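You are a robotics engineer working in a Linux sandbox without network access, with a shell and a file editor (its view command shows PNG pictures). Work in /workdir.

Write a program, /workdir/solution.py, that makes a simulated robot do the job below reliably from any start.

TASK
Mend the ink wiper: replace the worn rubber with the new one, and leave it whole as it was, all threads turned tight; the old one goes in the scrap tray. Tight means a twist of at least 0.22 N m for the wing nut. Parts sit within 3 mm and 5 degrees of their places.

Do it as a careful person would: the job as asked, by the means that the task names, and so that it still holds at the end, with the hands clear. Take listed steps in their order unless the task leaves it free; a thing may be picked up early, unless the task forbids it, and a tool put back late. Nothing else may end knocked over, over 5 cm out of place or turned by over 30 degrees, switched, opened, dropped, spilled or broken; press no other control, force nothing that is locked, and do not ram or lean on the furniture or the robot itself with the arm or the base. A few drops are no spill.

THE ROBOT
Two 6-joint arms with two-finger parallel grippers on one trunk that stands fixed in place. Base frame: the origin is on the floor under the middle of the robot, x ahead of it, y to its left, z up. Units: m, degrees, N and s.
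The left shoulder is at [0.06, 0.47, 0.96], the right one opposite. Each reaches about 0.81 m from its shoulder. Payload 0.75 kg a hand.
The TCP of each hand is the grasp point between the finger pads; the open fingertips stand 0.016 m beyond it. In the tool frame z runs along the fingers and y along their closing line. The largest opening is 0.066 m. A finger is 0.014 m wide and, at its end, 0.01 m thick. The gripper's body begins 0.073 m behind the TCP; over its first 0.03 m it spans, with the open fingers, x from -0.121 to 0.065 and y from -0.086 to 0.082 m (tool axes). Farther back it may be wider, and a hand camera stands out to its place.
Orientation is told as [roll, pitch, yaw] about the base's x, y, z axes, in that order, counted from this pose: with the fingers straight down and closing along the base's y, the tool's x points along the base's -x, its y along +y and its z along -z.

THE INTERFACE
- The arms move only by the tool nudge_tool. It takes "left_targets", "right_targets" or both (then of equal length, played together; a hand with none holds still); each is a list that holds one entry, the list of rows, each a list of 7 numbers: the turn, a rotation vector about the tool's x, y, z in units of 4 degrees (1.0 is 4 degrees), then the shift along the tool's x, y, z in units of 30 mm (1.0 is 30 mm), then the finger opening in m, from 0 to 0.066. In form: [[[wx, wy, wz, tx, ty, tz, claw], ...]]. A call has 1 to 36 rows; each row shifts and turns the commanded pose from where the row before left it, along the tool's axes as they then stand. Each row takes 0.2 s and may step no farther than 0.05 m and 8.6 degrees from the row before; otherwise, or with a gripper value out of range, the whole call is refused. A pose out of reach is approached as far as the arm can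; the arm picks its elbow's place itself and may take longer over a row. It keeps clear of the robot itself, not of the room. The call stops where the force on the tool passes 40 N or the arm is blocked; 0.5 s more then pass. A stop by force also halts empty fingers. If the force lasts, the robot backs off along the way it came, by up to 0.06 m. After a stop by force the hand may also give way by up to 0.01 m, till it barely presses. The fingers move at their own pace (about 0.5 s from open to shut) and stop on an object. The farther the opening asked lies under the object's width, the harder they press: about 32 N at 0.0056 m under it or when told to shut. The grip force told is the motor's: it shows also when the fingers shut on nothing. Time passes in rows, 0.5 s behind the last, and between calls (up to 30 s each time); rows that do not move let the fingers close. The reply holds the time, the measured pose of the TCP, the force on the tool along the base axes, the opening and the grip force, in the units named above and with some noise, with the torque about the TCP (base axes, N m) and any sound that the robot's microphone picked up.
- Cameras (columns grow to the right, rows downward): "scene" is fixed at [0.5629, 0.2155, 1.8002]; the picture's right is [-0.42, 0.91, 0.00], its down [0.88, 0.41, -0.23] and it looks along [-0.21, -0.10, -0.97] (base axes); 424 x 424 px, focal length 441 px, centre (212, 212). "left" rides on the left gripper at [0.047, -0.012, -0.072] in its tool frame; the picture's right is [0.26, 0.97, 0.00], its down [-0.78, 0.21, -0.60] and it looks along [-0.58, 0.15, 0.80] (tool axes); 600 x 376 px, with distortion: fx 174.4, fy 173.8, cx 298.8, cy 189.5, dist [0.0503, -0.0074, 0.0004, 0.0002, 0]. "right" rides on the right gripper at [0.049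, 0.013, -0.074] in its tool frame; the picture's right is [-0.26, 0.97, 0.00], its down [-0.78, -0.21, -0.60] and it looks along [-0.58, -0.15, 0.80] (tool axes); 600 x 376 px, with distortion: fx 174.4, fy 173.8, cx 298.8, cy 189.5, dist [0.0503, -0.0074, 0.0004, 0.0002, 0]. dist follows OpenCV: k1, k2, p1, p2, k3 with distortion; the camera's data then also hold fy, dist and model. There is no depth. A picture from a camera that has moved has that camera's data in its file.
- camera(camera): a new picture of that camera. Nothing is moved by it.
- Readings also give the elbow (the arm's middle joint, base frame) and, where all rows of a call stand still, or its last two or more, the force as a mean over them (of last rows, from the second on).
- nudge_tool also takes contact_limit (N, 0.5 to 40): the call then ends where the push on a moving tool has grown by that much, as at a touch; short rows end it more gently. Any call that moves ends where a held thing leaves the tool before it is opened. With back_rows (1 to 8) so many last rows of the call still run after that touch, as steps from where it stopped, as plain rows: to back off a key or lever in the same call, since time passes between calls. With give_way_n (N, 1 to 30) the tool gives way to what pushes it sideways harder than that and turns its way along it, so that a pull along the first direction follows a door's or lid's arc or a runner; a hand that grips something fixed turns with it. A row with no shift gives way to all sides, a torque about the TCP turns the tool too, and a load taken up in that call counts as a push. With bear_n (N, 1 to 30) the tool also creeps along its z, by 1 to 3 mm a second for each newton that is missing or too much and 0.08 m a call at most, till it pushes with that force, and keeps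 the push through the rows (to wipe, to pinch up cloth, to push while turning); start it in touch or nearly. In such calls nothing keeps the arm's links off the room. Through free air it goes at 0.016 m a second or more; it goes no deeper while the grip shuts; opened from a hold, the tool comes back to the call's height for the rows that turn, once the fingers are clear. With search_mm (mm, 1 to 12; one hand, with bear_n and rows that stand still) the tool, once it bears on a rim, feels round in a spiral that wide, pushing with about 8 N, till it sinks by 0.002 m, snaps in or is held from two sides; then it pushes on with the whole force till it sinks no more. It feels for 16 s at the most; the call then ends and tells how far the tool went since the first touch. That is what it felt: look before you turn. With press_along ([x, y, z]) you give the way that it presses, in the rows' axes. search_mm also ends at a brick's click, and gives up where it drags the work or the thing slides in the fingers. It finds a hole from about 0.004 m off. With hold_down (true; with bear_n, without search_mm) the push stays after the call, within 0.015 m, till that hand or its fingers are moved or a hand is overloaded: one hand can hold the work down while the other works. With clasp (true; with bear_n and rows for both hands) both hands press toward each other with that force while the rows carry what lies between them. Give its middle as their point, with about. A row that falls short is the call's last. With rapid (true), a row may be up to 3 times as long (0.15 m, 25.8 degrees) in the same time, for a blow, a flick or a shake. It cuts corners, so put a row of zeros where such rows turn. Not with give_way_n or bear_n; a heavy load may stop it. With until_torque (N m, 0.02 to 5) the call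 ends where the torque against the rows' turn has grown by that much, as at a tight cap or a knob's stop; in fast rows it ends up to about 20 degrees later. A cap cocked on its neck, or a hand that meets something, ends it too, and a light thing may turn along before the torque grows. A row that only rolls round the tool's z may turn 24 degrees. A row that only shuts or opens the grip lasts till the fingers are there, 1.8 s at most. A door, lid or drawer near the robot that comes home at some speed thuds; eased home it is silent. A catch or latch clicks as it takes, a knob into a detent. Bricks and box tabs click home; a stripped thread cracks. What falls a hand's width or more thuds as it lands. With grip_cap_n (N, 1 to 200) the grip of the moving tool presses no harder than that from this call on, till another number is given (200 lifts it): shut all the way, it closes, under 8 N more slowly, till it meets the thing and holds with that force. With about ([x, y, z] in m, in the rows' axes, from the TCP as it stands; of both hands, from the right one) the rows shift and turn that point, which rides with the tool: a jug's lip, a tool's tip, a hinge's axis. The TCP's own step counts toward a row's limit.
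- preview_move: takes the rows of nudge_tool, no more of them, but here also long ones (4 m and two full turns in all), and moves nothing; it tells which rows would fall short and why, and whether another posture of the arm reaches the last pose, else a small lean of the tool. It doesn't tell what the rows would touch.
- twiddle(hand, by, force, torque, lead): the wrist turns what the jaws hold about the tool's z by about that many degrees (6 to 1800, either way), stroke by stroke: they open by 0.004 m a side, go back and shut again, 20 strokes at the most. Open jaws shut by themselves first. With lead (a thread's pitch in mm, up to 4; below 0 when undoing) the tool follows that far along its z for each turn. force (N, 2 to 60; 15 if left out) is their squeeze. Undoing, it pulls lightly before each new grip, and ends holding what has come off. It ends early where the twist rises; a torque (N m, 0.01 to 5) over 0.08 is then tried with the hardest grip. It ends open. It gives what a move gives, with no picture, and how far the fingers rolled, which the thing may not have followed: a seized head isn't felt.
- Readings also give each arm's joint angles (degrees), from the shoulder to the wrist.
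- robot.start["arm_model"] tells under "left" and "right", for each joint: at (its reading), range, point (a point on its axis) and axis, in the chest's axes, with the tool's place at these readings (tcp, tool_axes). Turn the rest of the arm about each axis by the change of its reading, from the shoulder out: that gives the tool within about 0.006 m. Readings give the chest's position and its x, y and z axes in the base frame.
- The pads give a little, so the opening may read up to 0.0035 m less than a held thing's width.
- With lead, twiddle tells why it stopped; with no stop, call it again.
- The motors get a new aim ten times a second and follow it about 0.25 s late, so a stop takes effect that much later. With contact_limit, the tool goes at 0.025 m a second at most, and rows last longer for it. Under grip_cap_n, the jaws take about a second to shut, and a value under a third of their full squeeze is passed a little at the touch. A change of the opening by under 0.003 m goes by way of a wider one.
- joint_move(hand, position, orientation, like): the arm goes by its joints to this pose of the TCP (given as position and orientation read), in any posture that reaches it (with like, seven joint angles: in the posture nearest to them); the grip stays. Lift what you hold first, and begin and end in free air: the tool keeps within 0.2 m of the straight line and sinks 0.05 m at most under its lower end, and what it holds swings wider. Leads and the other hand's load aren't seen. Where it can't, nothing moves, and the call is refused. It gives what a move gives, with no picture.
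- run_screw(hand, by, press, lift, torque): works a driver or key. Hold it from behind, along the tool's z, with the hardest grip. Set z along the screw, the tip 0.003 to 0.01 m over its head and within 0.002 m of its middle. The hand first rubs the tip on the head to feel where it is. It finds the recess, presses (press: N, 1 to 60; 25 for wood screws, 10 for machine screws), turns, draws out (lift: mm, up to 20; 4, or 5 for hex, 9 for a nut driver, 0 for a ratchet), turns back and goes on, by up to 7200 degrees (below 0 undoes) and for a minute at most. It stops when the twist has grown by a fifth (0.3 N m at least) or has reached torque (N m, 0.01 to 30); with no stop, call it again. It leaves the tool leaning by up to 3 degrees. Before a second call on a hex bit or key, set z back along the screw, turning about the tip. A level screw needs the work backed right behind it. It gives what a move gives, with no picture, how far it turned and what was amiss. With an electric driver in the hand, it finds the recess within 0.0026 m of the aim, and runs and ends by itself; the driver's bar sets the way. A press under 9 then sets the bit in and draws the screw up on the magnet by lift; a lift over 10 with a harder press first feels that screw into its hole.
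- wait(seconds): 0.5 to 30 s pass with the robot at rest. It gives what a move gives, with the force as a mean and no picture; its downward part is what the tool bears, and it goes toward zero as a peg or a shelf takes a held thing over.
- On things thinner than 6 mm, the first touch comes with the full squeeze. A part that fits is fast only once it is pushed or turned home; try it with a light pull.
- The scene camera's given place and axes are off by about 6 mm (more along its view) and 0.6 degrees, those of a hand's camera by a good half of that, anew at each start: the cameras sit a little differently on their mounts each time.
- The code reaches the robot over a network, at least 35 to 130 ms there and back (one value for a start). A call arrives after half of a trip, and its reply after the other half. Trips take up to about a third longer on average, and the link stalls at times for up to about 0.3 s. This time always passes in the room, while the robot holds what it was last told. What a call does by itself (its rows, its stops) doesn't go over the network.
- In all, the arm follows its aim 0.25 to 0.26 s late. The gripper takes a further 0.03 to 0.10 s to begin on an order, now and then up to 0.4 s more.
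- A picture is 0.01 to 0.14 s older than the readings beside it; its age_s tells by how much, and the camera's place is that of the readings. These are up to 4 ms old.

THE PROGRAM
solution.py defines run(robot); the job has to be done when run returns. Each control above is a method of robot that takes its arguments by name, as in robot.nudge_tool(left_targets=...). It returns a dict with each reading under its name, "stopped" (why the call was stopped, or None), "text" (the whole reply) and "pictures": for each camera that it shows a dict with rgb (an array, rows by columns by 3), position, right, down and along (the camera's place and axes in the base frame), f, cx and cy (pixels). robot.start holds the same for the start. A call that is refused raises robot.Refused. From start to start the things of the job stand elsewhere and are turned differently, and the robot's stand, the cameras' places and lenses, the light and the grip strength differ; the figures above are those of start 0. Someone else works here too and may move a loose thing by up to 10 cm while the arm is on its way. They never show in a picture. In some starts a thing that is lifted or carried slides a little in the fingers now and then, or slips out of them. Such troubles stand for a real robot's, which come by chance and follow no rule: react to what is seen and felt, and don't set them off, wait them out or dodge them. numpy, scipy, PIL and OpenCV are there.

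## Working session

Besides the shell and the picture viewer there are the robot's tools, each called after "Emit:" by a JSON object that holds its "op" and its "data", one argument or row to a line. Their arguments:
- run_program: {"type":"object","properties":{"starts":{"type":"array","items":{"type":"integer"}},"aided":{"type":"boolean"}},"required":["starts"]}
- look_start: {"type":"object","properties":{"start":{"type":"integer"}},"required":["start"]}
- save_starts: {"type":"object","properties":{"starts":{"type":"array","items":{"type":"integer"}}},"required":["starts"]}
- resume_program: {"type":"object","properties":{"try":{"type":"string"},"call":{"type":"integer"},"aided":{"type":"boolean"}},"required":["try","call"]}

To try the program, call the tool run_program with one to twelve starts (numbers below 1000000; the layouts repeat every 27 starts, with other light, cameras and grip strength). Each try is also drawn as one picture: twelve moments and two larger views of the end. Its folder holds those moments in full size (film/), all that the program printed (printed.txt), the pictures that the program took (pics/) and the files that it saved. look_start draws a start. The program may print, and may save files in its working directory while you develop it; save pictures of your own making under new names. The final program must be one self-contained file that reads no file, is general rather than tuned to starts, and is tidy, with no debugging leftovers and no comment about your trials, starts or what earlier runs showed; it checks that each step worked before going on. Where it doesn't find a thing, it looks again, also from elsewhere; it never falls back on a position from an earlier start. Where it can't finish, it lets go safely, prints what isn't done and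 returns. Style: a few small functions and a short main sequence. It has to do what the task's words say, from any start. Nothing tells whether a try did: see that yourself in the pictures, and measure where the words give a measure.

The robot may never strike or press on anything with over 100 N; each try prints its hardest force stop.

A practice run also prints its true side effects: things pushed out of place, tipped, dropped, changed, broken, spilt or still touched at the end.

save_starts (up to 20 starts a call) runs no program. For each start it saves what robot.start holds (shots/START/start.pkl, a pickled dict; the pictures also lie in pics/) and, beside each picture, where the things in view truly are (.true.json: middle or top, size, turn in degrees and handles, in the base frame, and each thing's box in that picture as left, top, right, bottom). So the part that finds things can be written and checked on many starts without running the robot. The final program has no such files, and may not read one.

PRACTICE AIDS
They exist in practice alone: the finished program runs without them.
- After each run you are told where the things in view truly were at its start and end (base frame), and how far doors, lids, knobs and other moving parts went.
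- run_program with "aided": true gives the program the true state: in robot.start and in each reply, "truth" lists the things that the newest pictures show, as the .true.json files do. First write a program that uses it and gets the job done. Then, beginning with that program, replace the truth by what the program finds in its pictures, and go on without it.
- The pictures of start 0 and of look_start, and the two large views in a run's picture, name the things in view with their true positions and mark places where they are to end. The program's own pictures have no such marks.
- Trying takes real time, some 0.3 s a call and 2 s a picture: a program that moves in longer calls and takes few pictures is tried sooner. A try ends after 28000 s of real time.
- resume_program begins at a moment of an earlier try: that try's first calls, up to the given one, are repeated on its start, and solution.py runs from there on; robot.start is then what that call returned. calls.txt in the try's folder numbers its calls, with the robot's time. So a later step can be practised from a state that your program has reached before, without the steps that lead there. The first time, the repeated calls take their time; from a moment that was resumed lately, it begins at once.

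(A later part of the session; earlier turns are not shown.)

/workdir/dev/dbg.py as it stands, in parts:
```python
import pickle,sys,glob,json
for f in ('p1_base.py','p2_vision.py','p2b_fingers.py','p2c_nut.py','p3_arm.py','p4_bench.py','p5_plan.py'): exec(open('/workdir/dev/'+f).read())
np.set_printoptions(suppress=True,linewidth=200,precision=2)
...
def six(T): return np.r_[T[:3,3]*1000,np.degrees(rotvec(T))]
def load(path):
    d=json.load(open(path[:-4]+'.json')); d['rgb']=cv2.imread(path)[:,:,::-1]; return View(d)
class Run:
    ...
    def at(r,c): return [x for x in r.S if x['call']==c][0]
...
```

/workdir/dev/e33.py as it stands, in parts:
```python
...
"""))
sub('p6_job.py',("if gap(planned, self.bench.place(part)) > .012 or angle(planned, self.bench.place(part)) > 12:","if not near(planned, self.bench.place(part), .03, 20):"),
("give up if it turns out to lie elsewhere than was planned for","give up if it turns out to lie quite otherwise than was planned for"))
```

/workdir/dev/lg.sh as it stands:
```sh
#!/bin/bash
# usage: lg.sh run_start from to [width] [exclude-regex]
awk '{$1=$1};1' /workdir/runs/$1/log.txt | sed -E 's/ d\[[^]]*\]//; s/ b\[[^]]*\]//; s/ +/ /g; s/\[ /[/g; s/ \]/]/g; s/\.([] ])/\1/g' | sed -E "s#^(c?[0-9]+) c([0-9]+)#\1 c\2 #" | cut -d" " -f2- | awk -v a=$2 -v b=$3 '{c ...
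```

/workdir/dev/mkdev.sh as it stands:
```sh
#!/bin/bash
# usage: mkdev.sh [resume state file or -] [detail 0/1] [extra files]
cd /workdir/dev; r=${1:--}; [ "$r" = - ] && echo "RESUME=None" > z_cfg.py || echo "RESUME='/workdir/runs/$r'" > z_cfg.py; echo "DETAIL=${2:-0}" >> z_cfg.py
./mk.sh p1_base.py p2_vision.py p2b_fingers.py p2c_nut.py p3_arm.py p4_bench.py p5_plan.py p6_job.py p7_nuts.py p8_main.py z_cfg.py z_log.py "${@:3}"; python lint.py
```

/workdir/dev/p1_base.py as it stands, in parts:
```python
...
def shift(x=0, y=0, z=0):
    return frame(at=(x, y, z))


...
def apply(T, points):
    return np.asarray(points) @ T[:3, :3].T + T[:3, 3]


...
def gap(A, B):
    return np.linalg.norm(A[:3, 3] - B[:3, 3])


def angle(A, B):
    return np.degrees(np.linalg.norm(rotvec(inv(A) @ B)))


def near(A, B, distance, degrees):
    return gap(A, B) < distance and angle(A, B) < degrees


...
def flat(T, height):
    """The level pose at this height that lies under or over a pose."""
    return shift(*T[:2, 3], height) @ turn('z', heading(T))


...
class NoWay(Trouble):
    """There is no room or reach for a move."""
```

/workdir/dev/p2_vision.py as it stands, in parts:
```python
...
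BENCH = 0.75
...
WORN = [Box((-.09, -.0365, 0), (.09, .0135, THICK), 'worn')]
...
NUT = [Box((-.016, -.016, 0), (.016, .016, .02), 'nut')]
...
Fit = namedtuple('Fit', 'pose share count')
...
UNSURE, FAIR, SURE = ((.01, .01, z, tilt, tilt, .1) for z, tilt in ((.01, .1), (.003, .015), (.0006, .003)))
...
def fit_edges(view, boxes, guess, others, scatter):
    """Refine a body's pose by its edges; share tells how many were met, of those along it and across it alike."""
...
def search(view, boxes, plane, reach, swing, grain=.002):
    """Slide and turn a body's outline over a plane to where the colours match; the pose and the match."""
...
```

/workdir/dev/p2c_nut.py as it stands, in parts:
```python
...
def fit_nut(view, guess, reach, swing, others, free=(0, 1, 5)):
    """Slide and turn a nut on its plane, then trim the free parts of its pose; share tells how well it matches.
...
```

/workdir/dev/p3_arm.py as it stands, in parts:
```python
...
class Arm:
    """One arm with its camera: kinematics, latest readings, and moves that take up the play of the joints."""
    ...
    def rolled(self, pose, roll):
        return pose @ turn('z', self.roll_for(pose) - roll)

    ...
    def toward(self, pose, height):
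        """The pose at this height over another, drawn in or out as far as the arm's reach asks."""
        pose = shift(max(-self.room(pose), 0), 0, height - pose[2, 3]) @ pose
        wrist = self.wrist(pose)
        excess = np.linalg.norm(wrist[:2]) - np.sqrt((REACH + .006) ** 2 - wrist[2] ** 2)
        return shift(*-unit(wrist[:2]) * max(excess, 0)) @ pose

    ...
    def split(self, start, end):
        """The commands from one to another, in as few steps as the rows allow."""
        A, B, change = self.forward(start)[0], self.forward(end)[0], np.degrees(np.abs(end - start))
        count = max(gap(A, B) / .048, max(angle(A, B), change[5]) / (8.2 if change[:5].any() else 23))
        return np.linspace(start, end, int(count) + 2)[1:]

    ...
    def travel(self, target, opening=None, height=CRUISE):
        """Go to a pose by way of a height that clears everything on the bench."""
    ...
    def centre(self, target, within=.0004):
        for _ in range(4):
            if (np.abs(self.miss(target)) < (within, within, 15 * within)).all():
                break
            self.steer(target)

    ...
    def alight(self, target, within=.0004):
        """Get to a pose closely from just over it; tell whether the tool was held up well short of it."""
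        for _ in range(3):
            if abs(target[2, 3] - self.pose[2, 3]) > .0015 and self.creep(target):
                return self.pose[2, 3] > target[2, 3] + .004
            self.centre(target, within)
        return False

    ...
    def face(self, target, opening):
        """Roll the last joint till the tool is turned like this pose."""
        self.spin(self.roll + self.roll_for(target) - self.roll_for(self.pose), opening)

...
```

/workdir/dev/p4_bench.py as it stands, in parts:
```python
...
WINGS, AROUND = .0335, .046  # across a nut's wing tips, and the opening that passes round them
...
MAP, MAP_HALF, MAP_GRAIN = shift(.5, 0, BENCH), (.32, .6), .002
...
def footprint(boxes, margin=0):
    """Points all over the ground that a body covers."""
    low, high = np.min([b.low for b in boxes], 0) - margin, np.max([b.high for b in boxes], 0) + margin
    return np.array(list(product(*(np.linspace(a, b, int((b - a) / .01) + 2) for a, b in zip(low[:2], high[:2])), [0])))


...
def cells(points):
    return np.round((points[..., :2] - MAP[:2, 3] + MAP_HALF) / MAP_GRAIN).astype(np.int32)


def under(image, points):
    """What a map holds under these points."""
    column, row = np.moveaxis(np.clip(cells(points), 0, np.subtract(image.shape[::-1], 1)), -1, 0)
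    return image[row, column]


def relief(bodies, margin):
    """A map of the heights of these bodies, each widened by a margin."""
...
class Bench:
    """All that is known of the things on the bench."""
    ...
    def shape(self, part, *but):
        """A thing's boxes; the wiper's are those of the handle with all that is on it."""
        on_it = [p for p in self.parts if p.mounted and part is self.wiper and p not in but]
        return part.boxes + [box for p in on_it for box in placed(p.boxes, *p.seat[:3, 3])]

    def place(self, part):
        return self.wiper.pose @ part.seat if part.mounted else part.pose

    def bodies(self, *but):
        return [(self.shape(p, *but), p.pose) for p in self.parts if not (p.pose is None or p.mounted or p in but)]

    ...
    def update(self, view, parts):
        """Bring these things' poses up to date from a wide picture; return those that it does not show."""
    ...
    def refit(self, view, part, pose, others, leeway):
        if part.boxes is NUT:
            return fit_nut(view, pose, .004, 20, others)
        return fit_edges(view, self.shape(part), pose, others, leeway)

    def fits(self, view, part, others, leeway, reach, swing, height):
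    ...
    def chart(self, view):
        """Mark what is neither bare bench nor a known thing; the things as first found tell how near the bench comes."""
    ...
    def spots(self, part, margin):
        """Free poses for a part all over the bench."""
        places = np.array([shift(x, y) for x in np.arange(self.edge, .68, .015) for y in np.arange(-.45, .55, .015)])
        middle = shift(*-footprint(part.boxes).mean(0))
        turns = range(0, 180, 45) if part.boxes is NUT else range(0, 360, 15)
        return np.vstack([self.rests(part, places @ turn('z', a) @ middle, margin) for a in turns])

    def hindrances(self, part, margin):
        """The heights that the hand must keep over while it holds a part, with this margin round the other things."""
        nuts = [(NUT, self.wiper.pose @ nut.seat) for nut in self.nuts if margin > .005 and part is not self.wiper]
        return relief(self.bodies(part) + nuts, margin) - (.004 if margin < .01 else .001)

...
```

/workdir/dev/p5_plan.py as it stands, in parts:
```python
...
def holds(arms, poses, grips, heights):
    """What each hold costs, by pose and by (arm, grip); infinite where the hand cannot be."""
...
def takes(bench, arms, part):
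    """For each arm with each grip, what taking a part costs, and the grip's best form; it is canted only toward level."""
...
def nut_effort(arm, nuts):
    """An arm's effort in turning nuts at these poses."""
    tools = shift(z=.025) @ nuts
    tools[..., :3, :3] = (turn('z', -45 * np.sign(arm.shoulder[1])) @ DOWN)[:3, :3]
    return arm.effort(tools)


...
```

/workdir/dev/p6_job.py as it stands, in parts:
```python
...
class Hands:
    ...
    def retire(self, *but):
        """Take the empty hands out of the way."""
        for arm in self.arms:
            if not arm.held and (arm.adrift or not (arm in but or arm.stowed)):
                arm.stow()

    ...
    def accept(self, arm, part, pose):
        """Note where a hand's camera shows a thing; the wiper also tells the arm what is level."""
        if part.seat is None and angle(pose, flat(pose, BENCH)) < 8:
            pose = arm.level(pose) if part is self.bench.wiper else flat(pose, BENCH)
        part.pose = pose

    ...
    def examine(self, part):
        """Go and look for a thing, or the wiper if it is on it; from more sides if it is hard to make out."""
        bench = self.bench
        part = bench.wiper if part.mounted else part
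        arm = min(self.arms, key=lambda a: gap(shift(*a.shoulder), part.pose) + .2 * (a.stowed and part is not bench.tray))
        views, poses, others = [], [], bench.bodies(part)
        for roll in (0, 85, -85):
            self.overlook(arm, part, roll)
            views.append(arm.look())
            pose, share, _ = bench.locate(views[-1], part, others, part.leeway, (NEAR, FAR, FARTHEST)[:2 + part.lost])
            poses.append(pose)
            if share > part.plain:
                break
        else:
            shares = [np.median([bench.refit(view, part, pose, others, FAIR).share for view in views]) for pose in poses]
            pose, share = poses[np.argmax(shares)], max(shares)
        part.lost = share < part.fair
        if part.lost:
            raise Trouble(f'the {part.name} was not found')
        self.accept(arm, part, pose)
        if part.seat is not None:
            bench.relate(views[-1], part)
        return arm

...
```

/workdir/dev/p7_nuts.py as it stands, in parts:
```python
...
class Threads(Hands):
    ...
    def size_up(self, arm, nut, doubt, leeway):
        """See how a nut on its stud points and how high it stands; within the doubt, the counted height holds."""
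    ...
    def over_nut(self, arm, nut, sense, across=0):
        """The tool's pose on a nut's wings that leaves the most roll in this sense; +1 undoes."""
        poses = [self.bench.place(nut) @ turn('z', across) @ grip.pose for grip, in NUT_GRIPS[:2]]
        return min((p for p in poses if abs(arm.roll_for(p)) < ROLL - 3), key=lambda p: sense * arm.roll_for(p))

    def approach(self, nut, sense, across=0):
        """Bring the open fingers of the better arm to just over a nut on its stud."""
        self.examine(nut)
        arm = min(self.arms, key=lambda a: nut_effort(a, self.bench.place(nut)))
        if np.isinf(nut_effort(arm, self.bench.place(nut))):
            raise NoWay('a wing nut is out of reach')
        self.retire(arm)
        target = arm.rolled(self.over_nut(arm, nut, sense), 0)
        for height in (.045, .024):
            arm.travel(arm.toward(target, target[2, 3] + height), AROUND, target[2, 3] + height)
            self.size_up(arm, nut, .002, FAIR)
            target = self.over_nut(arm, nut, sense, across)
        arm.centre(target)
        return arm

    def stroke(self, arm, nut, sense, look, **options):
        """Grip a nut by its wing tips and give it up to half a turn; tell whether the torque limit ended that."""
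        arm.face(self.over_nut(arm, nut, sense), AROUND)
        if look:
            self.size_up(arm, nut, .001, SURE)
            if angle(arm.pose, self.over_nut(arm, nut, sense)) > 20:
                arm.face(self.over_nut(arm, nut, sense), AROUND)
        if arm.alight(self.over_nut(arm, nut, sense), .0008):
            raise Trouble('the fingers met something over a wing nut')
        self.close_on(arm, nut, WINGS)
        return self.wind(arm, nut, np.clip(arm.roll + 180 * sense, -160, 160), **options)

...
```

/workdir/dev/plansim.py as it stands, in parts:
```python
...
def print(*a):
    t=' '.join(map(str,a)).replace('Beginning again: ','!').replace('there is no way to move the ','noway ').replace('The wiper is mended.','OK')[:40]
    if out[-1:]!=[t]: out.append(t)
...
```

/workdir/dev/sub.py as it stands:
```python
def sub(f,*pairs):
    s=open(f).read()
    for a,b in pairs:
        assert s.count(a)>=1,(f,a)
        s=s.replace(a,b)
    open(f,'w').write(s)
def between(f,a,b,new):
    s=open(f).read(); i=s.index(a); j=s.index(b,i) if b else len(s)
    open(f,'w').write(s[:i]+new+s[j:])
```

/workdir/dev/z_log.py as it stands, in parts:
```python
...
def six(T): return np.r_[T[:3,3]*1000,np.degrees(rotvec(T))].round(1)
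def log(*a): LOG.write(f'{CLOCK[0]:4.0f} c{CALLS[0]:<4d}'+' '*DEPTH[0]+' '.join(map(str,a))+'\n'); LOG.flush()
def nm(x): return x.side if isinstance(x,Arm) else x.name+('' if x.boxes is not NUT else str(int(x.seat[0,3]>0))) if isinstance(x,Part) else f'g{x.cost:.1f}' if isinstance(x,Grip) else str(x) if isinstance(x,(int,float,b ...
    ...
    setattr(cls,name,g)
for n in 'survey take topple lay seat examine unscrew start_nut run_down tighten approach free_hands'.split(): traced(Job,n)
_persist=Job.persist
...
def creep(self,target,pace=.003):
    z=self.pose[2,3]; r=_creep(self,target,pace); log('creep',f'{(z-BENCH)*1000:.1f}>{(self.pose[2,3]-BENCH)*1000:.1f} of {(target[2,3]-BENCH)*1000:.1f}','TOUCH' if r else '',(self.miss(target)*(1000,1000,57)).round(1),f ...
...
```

View /workdir/dev/a.png

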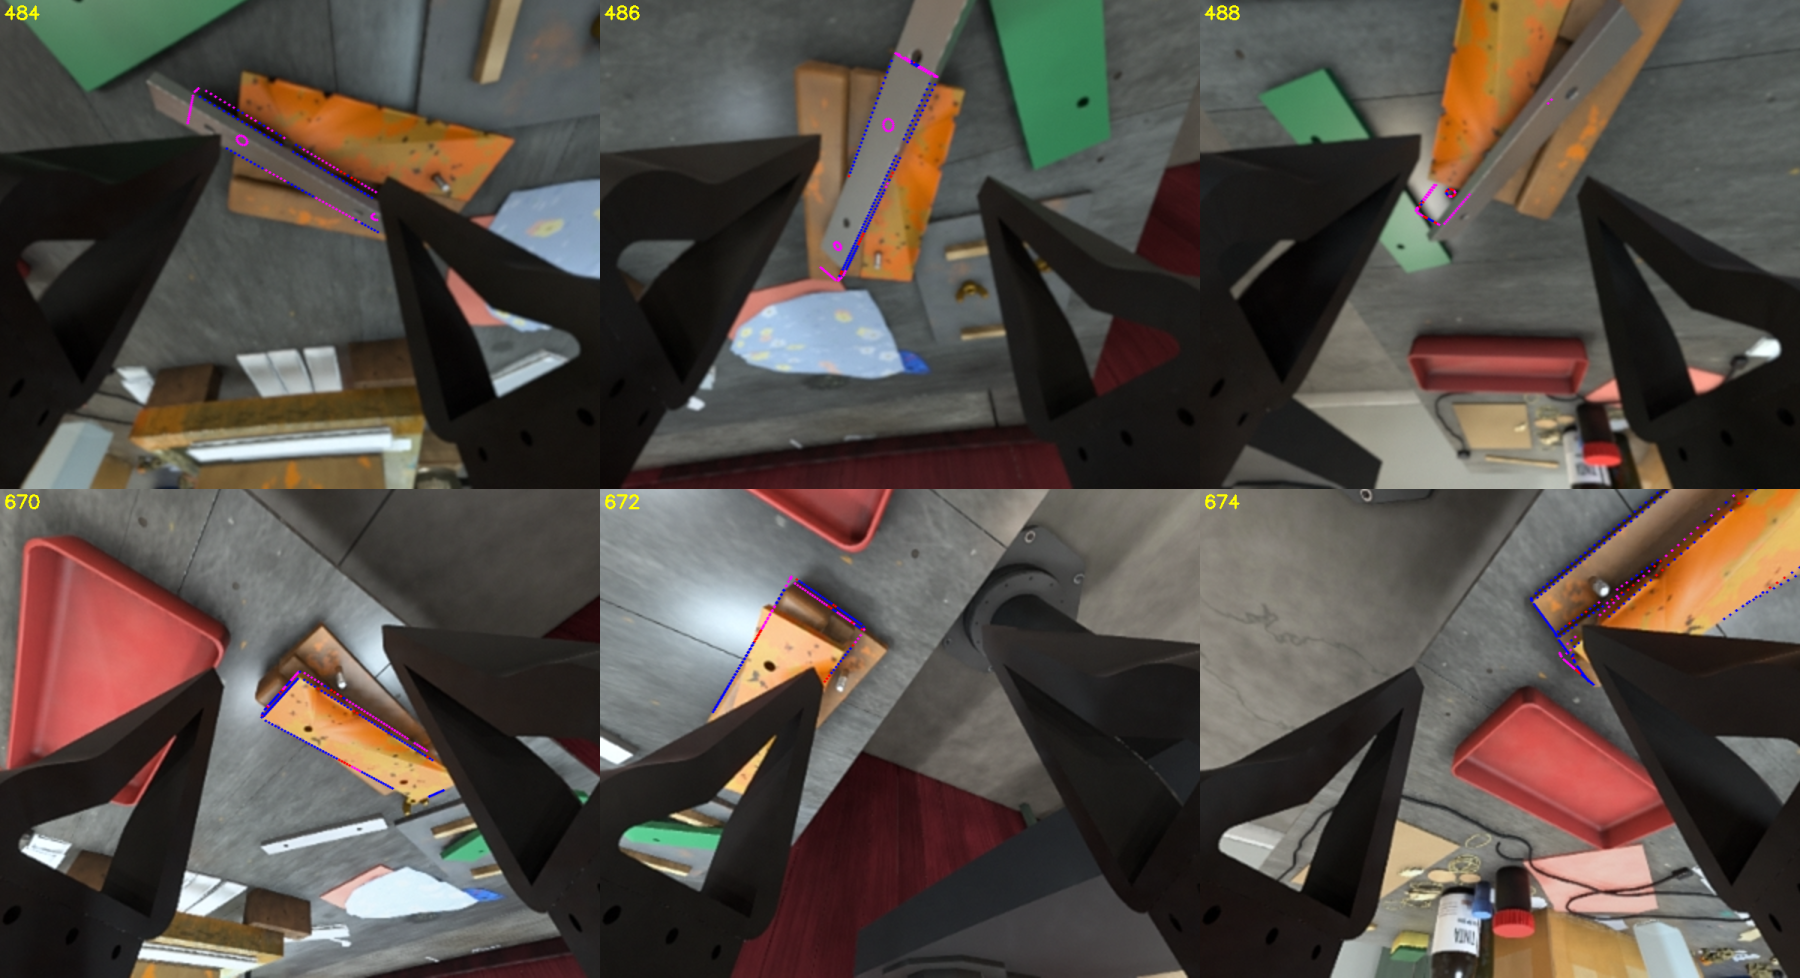

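```bash
cd /workdir/dev; cat >> dbg.py <<'E'
def restore(run,call):
    R=Run(run); f=max((p for p in glob.glob(R.d+'/state*.pkl') if int(p.split('state')[-1][:-4])<=call),key=lambda p:int(p.split('state')[-1][:-4])); S=pickle.load(open(f,'rb'))
    class Rb: start=S['start']
    arms=[Arm(Rb,s) for s in('left','right')]; b=Bench()
    for p,d in zip(b.parts,S['parts']): p.__dict__.update(d)
    for a,d in zip(arms,S['arms']): a.__dict__.update(d)
    b.edge=S['edge']; return R,b,arms,[load(p) for p in R.pics if 'scene' in p][:]
E
cat > an74.py <<'E'
exec(open('/workdir/dev/dbg.py').read())
R,b,arms,sc=restore('032_start34',670)
s=R.at(670); b.worn.mounted=False; b.worn.pose=s['found'][0][1]
for (x,p) in s['fits'][0][4]: print(x[0][2],six(p))
b.chart(sc[6]); print(len(sc),b.edge)
first,opt=takes(b,arms,b.worn); print(np.isfinite(first).reshape(2,-1).sum(1),first.min())
for room in(.012,.004):
    sp=b.spots(b.worn,room); print(room,len(sp))
    bt=holds(arms,sp,[f[0] for f in b.worn.grips],b.hindrances(b.worn,.008)); print(np.isfinite(bt).reshape(len(sp),2,-1).any(2).sum(0), np.isfinite(bt+first).any(1).sum())
im=(np.clip((relief(b.bodies(),0)-BENCH)*6000,0,255)).astype(np.uint8); im=np.dstack([im,im,im]); im[b.clutter]=(0,0,120)
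for p in sp: c=cells(apply(p,footprint(WORN).mean(0))); im[c[1],c[0]]=(0,255,0)
cv2.imwrite('a.png',np.hstack([cv2.resize(np.rot90(im[::-1]),None,fx=1.5,fy=1.5),cv2.resize(sc[6].rgb[:,:,::-1].astype(np.uint8),(482,482))]))
E
python an74.py; ./lg.sh 032_start34 674 700 150 'creep|release' | head -8
```

```text
wood [ 458.51   92.16  750.     -0.     -0.   -100.87]
red [584.66 -91.84 750.     0.     0.     0.64]
new [497.32 353.88 762.     0.     0.    20.  ]
bench [537.38 384.36 750.     0.     0.    74.  ]
steel [669.36 190.23 747.96   0.63  -0.2  -29.75]
nut [459.16 237.68 750.     0.     0.    -4.03]
nut [536.06 221.62 750.     0.     0.     0.55]
18 0.43015432344586124
[52  1] 0.2
0.012 264
[126   2] 63
0.004 502
[200  14] 100
c674  locate worn rubber [-0.6 -21.8 27.1 -3.1 1.2 -11.5] s0.44 n66 k62 [496.1 90.4 777.1 -90.6] worn[488 97 785]y-91.0t5
c674  locate wiper [-3 -1.3 -0.5 0.7 0.2 0.7] s0.95 n179 k2
c674  relate -> False [-9.4 34.4 30.9 -5.6 0.1 9.4] true [-10 35.7 35 9]t5
c674  tight spots
c674  examine worn rubber
c676  locate worn rubber [-0.4 0.6 -0.8 1.4 0.4 0.3] s0.80 n184 k62 [493.9 98.9 780 -90.5] worn[488 97 785]y-91.0t5
c678  locate worn rubber [16.8 8.7 -1.1 19.4 4.4 -8.4] s0.58 n117 k62 [501.6 81.6 778.8 -98.9] worn[488 97 785]y-91.0t5
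c680  locate worn rubber [7.3 -13.2 -24.5 5.8 -4.3 -11.1] s0.88 n133 k58 [477.7 91.7 757.7 -101.6] worn[488 97 785]y-91.0t5
```

View /workdir/dev/a.png

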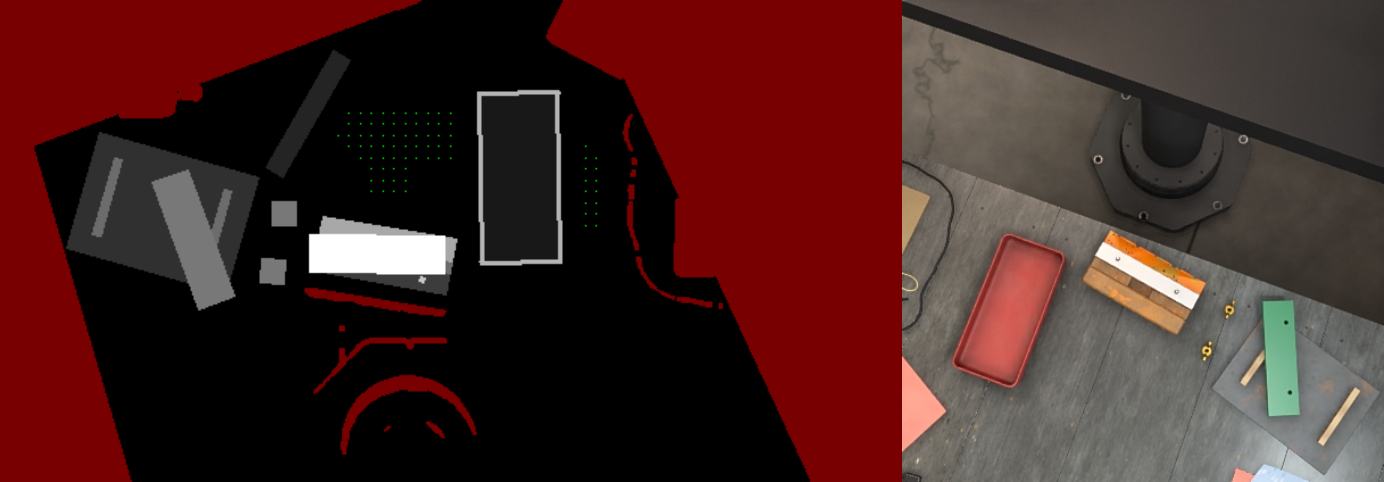

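```bash
cd /workdir/dev; python - <<'E'
from sub import *
sub('p4_bench.py',("""        if part.boxes is NUT:
            return fit_nut(view, pose, .004, 20, others)
        return fit_edges(view, self.shape(part), pose, others, leeway)
""","""        \"\"\"Refine a guess at a thing's pose; a fit that would lie inside other things counts for nothing.\"\"\"
        if part.boxes is NUT:
            return fit_nut(view, pose, .004, 20, others)
        fit = fit_edges(view, self.shape(part), pose, others, leeway)
        base = apply(fit.pose, footprint(part.boxes))
        sunk = part.seat is not None and np.mean(under(relief(others, 0), base) > base[:, 2] + .011) > .35
        return Fit(pose, 0, 0) if sunk else fit
"""))
sub('p6_job.py',("key=lambda a: gap(shift(*a.shoulder), part.pose) + .2 * (a.stowed and part is not bench.tray))",
 "key=lambda a: max(gap(shift(*a.shoulder), part.pose), 0 if a.stowed or part is bench.tray else .66))"))
E
grep -n "a.stowed" p6_job.py
```

```text
88:        arm = min(self.arms, key=lambda a: max(gap(shift(*a.shoulder), part.pose), 0 if a.stowed or part is bench.tray else .66))
```

```bash
cd /workdir/dev; python - <<'E'
from sub import *
between('p6_job.py',"        arm = min(self.arms, key=lambda a: max(gap","        views, poses","""        arm, other = sorted(self.arms, key=lambda a: gap(shift(*a.shoulder), part.pose))
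        if not other.stowed and gap(shift(*other.shoulder), part.pose) < .66 and part is not bench.tray:
            arm = other
""")
E
t(){ c=$(grep "TROUBLE.*$2" /workdir/runs/032_start$1/log.txt | head -1 | sed -E 's/^ *[0-9]+ c([0-9]+).*/\1/'); echo "== $1 $c"; ./lg.sh 032_start$1 $((c-$3)) $((c+$4)) 165 'release' | tail -$5; }; t 46 "wiper is not" 14 0 7; t 49 "bar is not" 8 14 12; t 49 "did not close" 25 20 14; t 107 "left the tool" 25 20 14; t 38 "did not close" 25 0 9
```

```text
== 46 709
c704  creep 32.8>43.0 of 42.8 [0.6 -0.5 0.1] tilt0.4
c705  regard [-0.1 0.2 -0.6 -1.3 -0 -0.3] s0.99 n152 k4 rel [-207.9 -198.7 25.5 -5.9 -1.3 -75.5] true [-205 -206.6 30 -74]t6
c705  leg left g0.0 [427.5 97.4 760 -127.3] True
c705  seat left
c709  locate wiper [19.5 5.4 0.3 0 -0.2 -1.1] s0.41 n90 k2
c709  TROUBLE the wiper is not where it was
c709  free_hands
== 49 770
c764  examine clamp bar
c766  locate clamp bar [-1.3 0.5 0.2 -0.1 0.5 0.1] s1.00 n247 k1 [419.7 465.7 752.3 30.4] clamp[419 468 754]y32.0t0
c766  relate -> False [-444.2 159.1 2.3 -3.3 -0.2 107.6] true [-441.8 178.2 4 108]t0
c766  leg left g0.0 [362.3 -2.6 768 -77.3] True
c766  take left clamp bar g0.0
c768  locate clamp bar [1.1 -0.5 1.8 2 0.7 -0.5] s1.00 n161 k1 [420.9 465.9 754.1 29.9] clamp[419 468 754]y32.0t0
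c770  locate clamp bar [0 0 0 0 0 0] s0.00 n0 k31 [420.9 465.9 754.1 29.9] clamp[428 534 754]y29.0t0
c770  TROUBLE the clamp bar is not where it was
c770  free_hands
c778  creep 41.5>65.4 of 65.5 [-0.2 -0.3 -0.1] tilt0.4
c781  survey
== 49 2124
c2101  wind -> False roll -151 z 26.2 w32.2 T0.08 F[-0.1, 0.2, 7.0]
c2105  locate wiper [-3.9 26.3 -0.2 0.1 0.1 15] s0.71 n251 k2
c2105  size_up -> [26.3 85.9] fit z 27.3 s0.33 true [-54.6 0.3 35 -167]t0 [55.1 -0.5 36 78]t0
c2108  creep 43.8>52.0 of 48.3 [-4 -1.6 0.5] tilt14.2
c2114  creep 52.0>48.0 of 48.3 [-1.6 1.3 0.3] tilt13.6
c2124  closed w0.0 [4 -1.9 22.8]
c2124  TROUBLE the fingers did not close on the wing nut
c2124 free_hands
c2135  creep 49.4>73.7 of 73.4 [-1.5 -0.3 0.3] tilt0.4
c2136 survey
c2140 run_down wing nut1
c2140  approach wing nut1 -1
c2140  examine wing nut1
c2142  locate wiper [-10.7 17.2 -0.3 0.4 0.6 3.1] s0.86 n376 k2
== 107 792
c791  leg right g0.0 [358.8 -119.9 768 -89.4] True
c791  seat right
c792  STOP stopped in row 1 (right hand): the held thing left the tool; the commanded pose is now the measured one
c792  TROUBLE the right arm was stopped: stopped in row 1 (right hand): the held thing left the tool; the commanded pose is now the measured one
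c792  free_hands
c799  creep 31.2>55.4 of 55.2 [-1.1 -0.8 -0] tilt0.2
c800  survey
c804  examine clamp bar
c806  locate clamp bar [-1.2 -1.4 0.9 0.2 0.1 -0.1] s0.97 n156 k1 [517.6 -120.3 750.9 -60.3] clamp[508 -136 754]y-61.0t0
c806  relate -> False [1.9 158.8 0.9 0.2 0.2 29.1] true [1 159.8 4 29]t0
c806  leg right g0.0 [358.8 -119.9 768 -89.4] True
c806  take right clamp bar g0.0
c808  locate clamp bar [0.2 0.6 0.6 -0.7 0.2 0.1] s1.00 n221 k1 [518.3 -120.2 751.5 -60.3] clamp[508 -136 754]y-61.0t0
c810  locate clamp bar [0.2 0.9 -0.5 -0.3 -0.1 0.1] s0.97 n209 k1 [519.1 -120 751 -60.2] clamp[508 -136 754]y-61.0t0
== 38 611
c593  leg right g3.1 [498.9 -149.2 758 12.2] True
c593  take right worn rubber g3.1
c596  locate worn rubber [-4.1 1 4.8 5.1 1.7 0.2] s0.95 n197 k5 [462.4 -51.3 759.8 -133.2] worn[459 -52 768]y-137.0t35
c598  locate worn rubber [1 0.8 -0.9 -0.7 -0.3 -0.2] s0.98 n166 k5 [461.8 -52 758.6 -133.1] worn[459 -52 768]y-137.0t35
c608  creep 55.6>33.7 of 30.2 TOUCH [-2 -0.3 -0.1] tilt0.9
c609  creep 33.7>33.9 of 27.2 TOUCH [-2.5 -0.1 -0] tilt0.8
c611  closed w0.0 [-23.5 -18.2 28.2]
c611  TROUBLE the fingers did not close on the worn rubber
c611  free_hands
```

```bash
cd /workdir/dev; ./lg.sh 032_start49 2020 2125 165 'XXX' | tail -34; python - <<'E'
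exec(open('dbg.py').read())
for s in pickle.load(open('/workdir/runs/032_start49/sends.pkl','rb')):
    if 2096<=s['call']<=2110: print(s['call'],s['by'],np.degrees(s['command']).round(1),np.degrees(s['q']).round(1),s['F'])
E
```

```text
c2021  creep 47.9>49.7 of 50.2 [-2.7 0.7 0.4] tilt4.9
c2037  wind -> False roll -154 z 27.7 w32.5 T0.04 F[0.7, 0.8, 12.8]
c2056  wind -> False roll -153 z 27.2 w32.6 T0.07 F[1.9, 3.6, 6.9]
c2060  locate wiper [-0.9 2.1 -0.4 -0 0 1.2] s0.80 n258 k2
c2060  size_up -> [27.2 74.2] fit z 26.8 s0.78 true [-54.8 -0.5 35 -167]t0 [54.5 -0.1 37 76]t0
c2061  creep 47.5>48.6 of 49.2 [-2.9 1.5 0.5] tilt5.8
c2077  wind -> False roll -151 z 26.7 w32.5 T0.0 F[-1.4, -2.9, 6.8]
c2082  creep 46.4>49.0 of 48.7 [-3 1.7 0.4] tilt5.9
c2089  creep 50.2>47.4 of 48.7 [-2.9 1.2 0.3] tilt6.1
c2101  wind -> False roll -151 z 26.2 w32.2 T0.08 F[-0.1, 0.2, 7.0]
c2105  locate wiper [-3.9 26.3 -0.2 0.1 0.1 15] s0.71 n251 k2
c2105  size_up -> [26.3 85.9] fit z 27.3 s0.33 true [-54.6 0.3 35 -167]t0 [55.1 -0.5 36 78]t0
c2108  creep 43.8>52.0 of 48.3 [-4 -1.6 0.5] tilt14.2
c2114  creep 52.0>48.0 of 48.3 [-1.6 1.3 0.3] tilt13.6
c2124  closed w0.0 [4 -1.9 22.8]
c2124  TROUBLE the fingers did not close on the wing nut
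c2124 free_hands
2096 steer [57.  40.6 78.2 -2.3 58.1 29.4] [56.5 41.2 79.3 -2.3 57.5 28.9] [1.1, -0.5, -0.6]
2097 steer [57.  40.6 78.2 -2.3 58.  29.4] [56.5 41.2 79.3 -2.3 57.5 28.9] [-0.1, -0.2, -0.5]
2098 press [56.5 40.6 78.2 -2.3 57.5 28.9] [56.5 41.2 79.3 -2.3 57.3 28.8] [0.2, 0.3, -1.0]
2099 grip [56.5 40.6 78.2 -2.3 57.5 28.9] [56.4 41.2 79.4 -2.2 57.  28.8] [-1.3, -2.9, -0.2]
2100 press [56.4 42.  79.2 -1.8 57.2 28.8] [56.3 41.1 79.4 -2.  57.1 28.7] [-0.5, -2.2, 10.9]
2101 spin [  56.4   42.    79.2   -1.8   57.2 -151.2] [  56.2   41.4   79.7   -1.9   56.5 -150.6] [-0.1, 0.2, 7.0]
2102 press [  56.2   40.9   78.7   -1.9   56.5 -150.6] [  56.2   41.5   79.7   -1.9   56.5 -151. ] [-0.6, 0.2, -0.2]
2103 grip [  56.2   40.9   78.7   -1.9   56.5 -150.6] [  56.3   41.4   79.8   -1.9   56.2 -151.3] [0.4, 0.9, -0.2]
2104 spin [56.2 40.9 78.7 -1.9 56.5 25.5] [56.  41.5 79.7 -1.9 56.2 25. ] [0.2, -0.4, -1.4]
2106 spin [56.2 40.9 78.7 -1.9 56.5 55.4] [55.8 41.5 79.6 -2.1 56.3 54.3] [-0.2, -1.1, -0.7]
2107 steer [53.5 39.9 78.3 -1.9 48.2 59.1] [53.1 41.5 79.4 -2.1 48.6 58.5] [-0.2, 0.4, -3.4]
2108 steer [53.9 39.7 78.1 -1.9 48.1 59.7] [53.5 41.1 79.4 -2.3 47.5 58.9] [3.1, 3.6, -3.3]
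2109 steer [54.  40.4 78.4 -2.3 49.  59.6] [53.5 41.1 79.4 -2.1 48.5 59.3] [-0.6, -3.7, -1.0]
2110 steer [53.9 40.4 78.4 -2.1 49.  59.6] [53.5 41.1 79.3 -2.1 48.8 59.3] [-0.6, -3.2, -1.1]
```

```bash
cd /workdir/dev; cat > an75.py <<'E'
import glob,re,numpy as np
np.set_printoptions(suppress=True,precision=1,linewidth=200)
rows=[];M=[]
for d in sorted(glob.glob('/workdir/runs/03[0-2]_*')):
    L=open(d+'/log.txt').read().split('\n'); mode=None; tilt=0; n=0; T=[]
    for k,l in enumerate(L):
        w=l.split()
        if len(w)<3: continue
        if w[2] in('unscrew','run_down','tighten','lay','=====','free_hands'):
            if mode and T: M.append((mode,d[-11:],T[0],max(T)))
            mode=w[2] if w[2] in('unscrew','run_down') else None; n=0; T=[]
        if not mode: continue
        if w[2]=='creep': tilt=float(re.search(r'tilt([\d.]+)',l)[1]); T.append(tilt)
        if w[2]=='wind': n+=1
        if w[2]=='locate' and n and 'size_up' in L[k+1]:
            v=np.array(re.search(r'\[(.*?)\]',l)[1].split(),float); rows.append((mode=='run_down',tilt,np.hypot(*v[:2])/n,abs(v[5])/n)); n=0
A=np.array(rows)
for m in(0,1):
  for lo,hi in((0,1),(1,2),(2,3),(3,4),(4,5),(5,20)):
    a=A[(A[:,0]==m)&(A[:,1]>=lo)&(A[:,1]<hi)]
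    if len(a): print(m,lo,len(a),'shift/stroke',np.percentile(a[:,2],[50,90,100]),'turn',np.percentile(a[:,3],[50,90,100]))
for m in('unscrew','run_down'): print(m,'first',np.percentile([x[2] for x in M if x[0]==m],[50,90,100]),'max',np.percentile([x[3] for x in M if x[0]==m],[50,75,90,100]))
E
python an75.py
```

```text
0 0 138 shift/stroke [0.7 2.1 5. ] turn [0.2 0.8 2.3]
0 1 106 shift/stroke [0.4 1.1 4.9] turn [0.1 0.4 1.7]
0 2 46 shift/stroke [0.5 1.  2.4] turn [0.1 0.5 1.5]
0 3 26 shift/stroke [0.6 1.6 2.6] turn [0.1 0.5 0.7]
0 4 12 shift/stroke [0.6 3.3 4.6] turn [0.3 1.1 1.5]
0 5 1 shift/stroke [1. 1. 1.] turn [0.5 0.5 0.5]
1 0 51 shift/stroke [0.4 1.3 2. ] turn [0.1 0.4 0.7]
1 1 39 shift/stroke [0.5 1.1 1.5] turn [0.1 0.2 0.3]
1 2 9 shift/stroke [0.6 0.8 0.9] turn [0.1 0.3 0.3]
1 3 6 shift/stroke [0.8 0.9 0.9] turn [0.1 0.3 0.3]
unscrew first [0.6 1.1 1.7] max [2.5 3.4 4.7 6.2]
run_down first [0.7 1.2 1.4] max [1.5 2.  2.3 3.5]
```

```bash
cd /workdir/dev; python - <<'E'
from sub import *
sub('p1_base.py',("def near(",'''def slant(A, B):
    """The angle between the z axes of two poses."""
    return np.degrees(np.arccos(np.clip(A[:3, 2] @ B[:3, 2], -1, 1)))


def near('''))
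sub('p6_job.py',("angle(pose, flat(pose, BENCH)) < 8","slant(pose, MAP) < 8"))
between('p7_nuts.py',"    def approach(","        if arm.alight(self.over_nut",'''    def poise(self, arm, nut, sense, across=0):
        """Bring the open fingers upright to just over a nut on its stud."""
        target = shift(z=.024) @ self.over_nut(arm, nut, sense, across)
        arm.travel(arm.toward(target, target[2, 3]), AROUND, target[2, 3])
        self.size_up(arm, nut, .002, FAIR)
        arm.centre(self.over_nut(arm, nut, sense, across))

    def approach(self, nut, sense, across=0):
        """Find a nut on its stud and poise the better arm over it."""
        self.examine(nut)
        arm = min(self.arms, key=lambda a: nut_effort(a, self.bench.place(nut)))
        if np.isinf(nut_effort(arm, self.bench.place(nut))):
            raise NoWay('a wing nut is out of reach')
        self.retire(arm)
        target = shift(z=.045) @ arm.rolled(self.over_nut(arm, nut, sense), 0)
        arm.travel(arm.toward(target, target[2, 3]), AROUND, target[2, 3])
        self.size_up(arm, nut, .002, FAIR)
        self.poise(arm, nut, sense, across)
        return arm

    def stroke(self, arm, nut, sense, look, **options):
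        """Grip a nut by its wing tips and give it up to half a turn; tell whether the torque limit ended that."""
        arm.face(self.over_nut(arm, nut, sense), AROUND)
        if look:
            self.size_up(arm, nut, .001, SURE)
            target = self.over_nut(arm, nut, sense)
            if slant(arm.pose, target) > 3 or not near(arm.pose, target, .01, 20):
                arm.creep(shift(z=.02) @ arm.pose, .004)
                self.poise(arm, nut, sense)
''')
sub('z_log.py',("tighten approach","tighten approach poise"),("c{CALLS[0]:<4d}'+","c{CALLS[0]:<4d} '+"))
E
./mkdev.sh
```

```text
undefined set()
unused [] []
```

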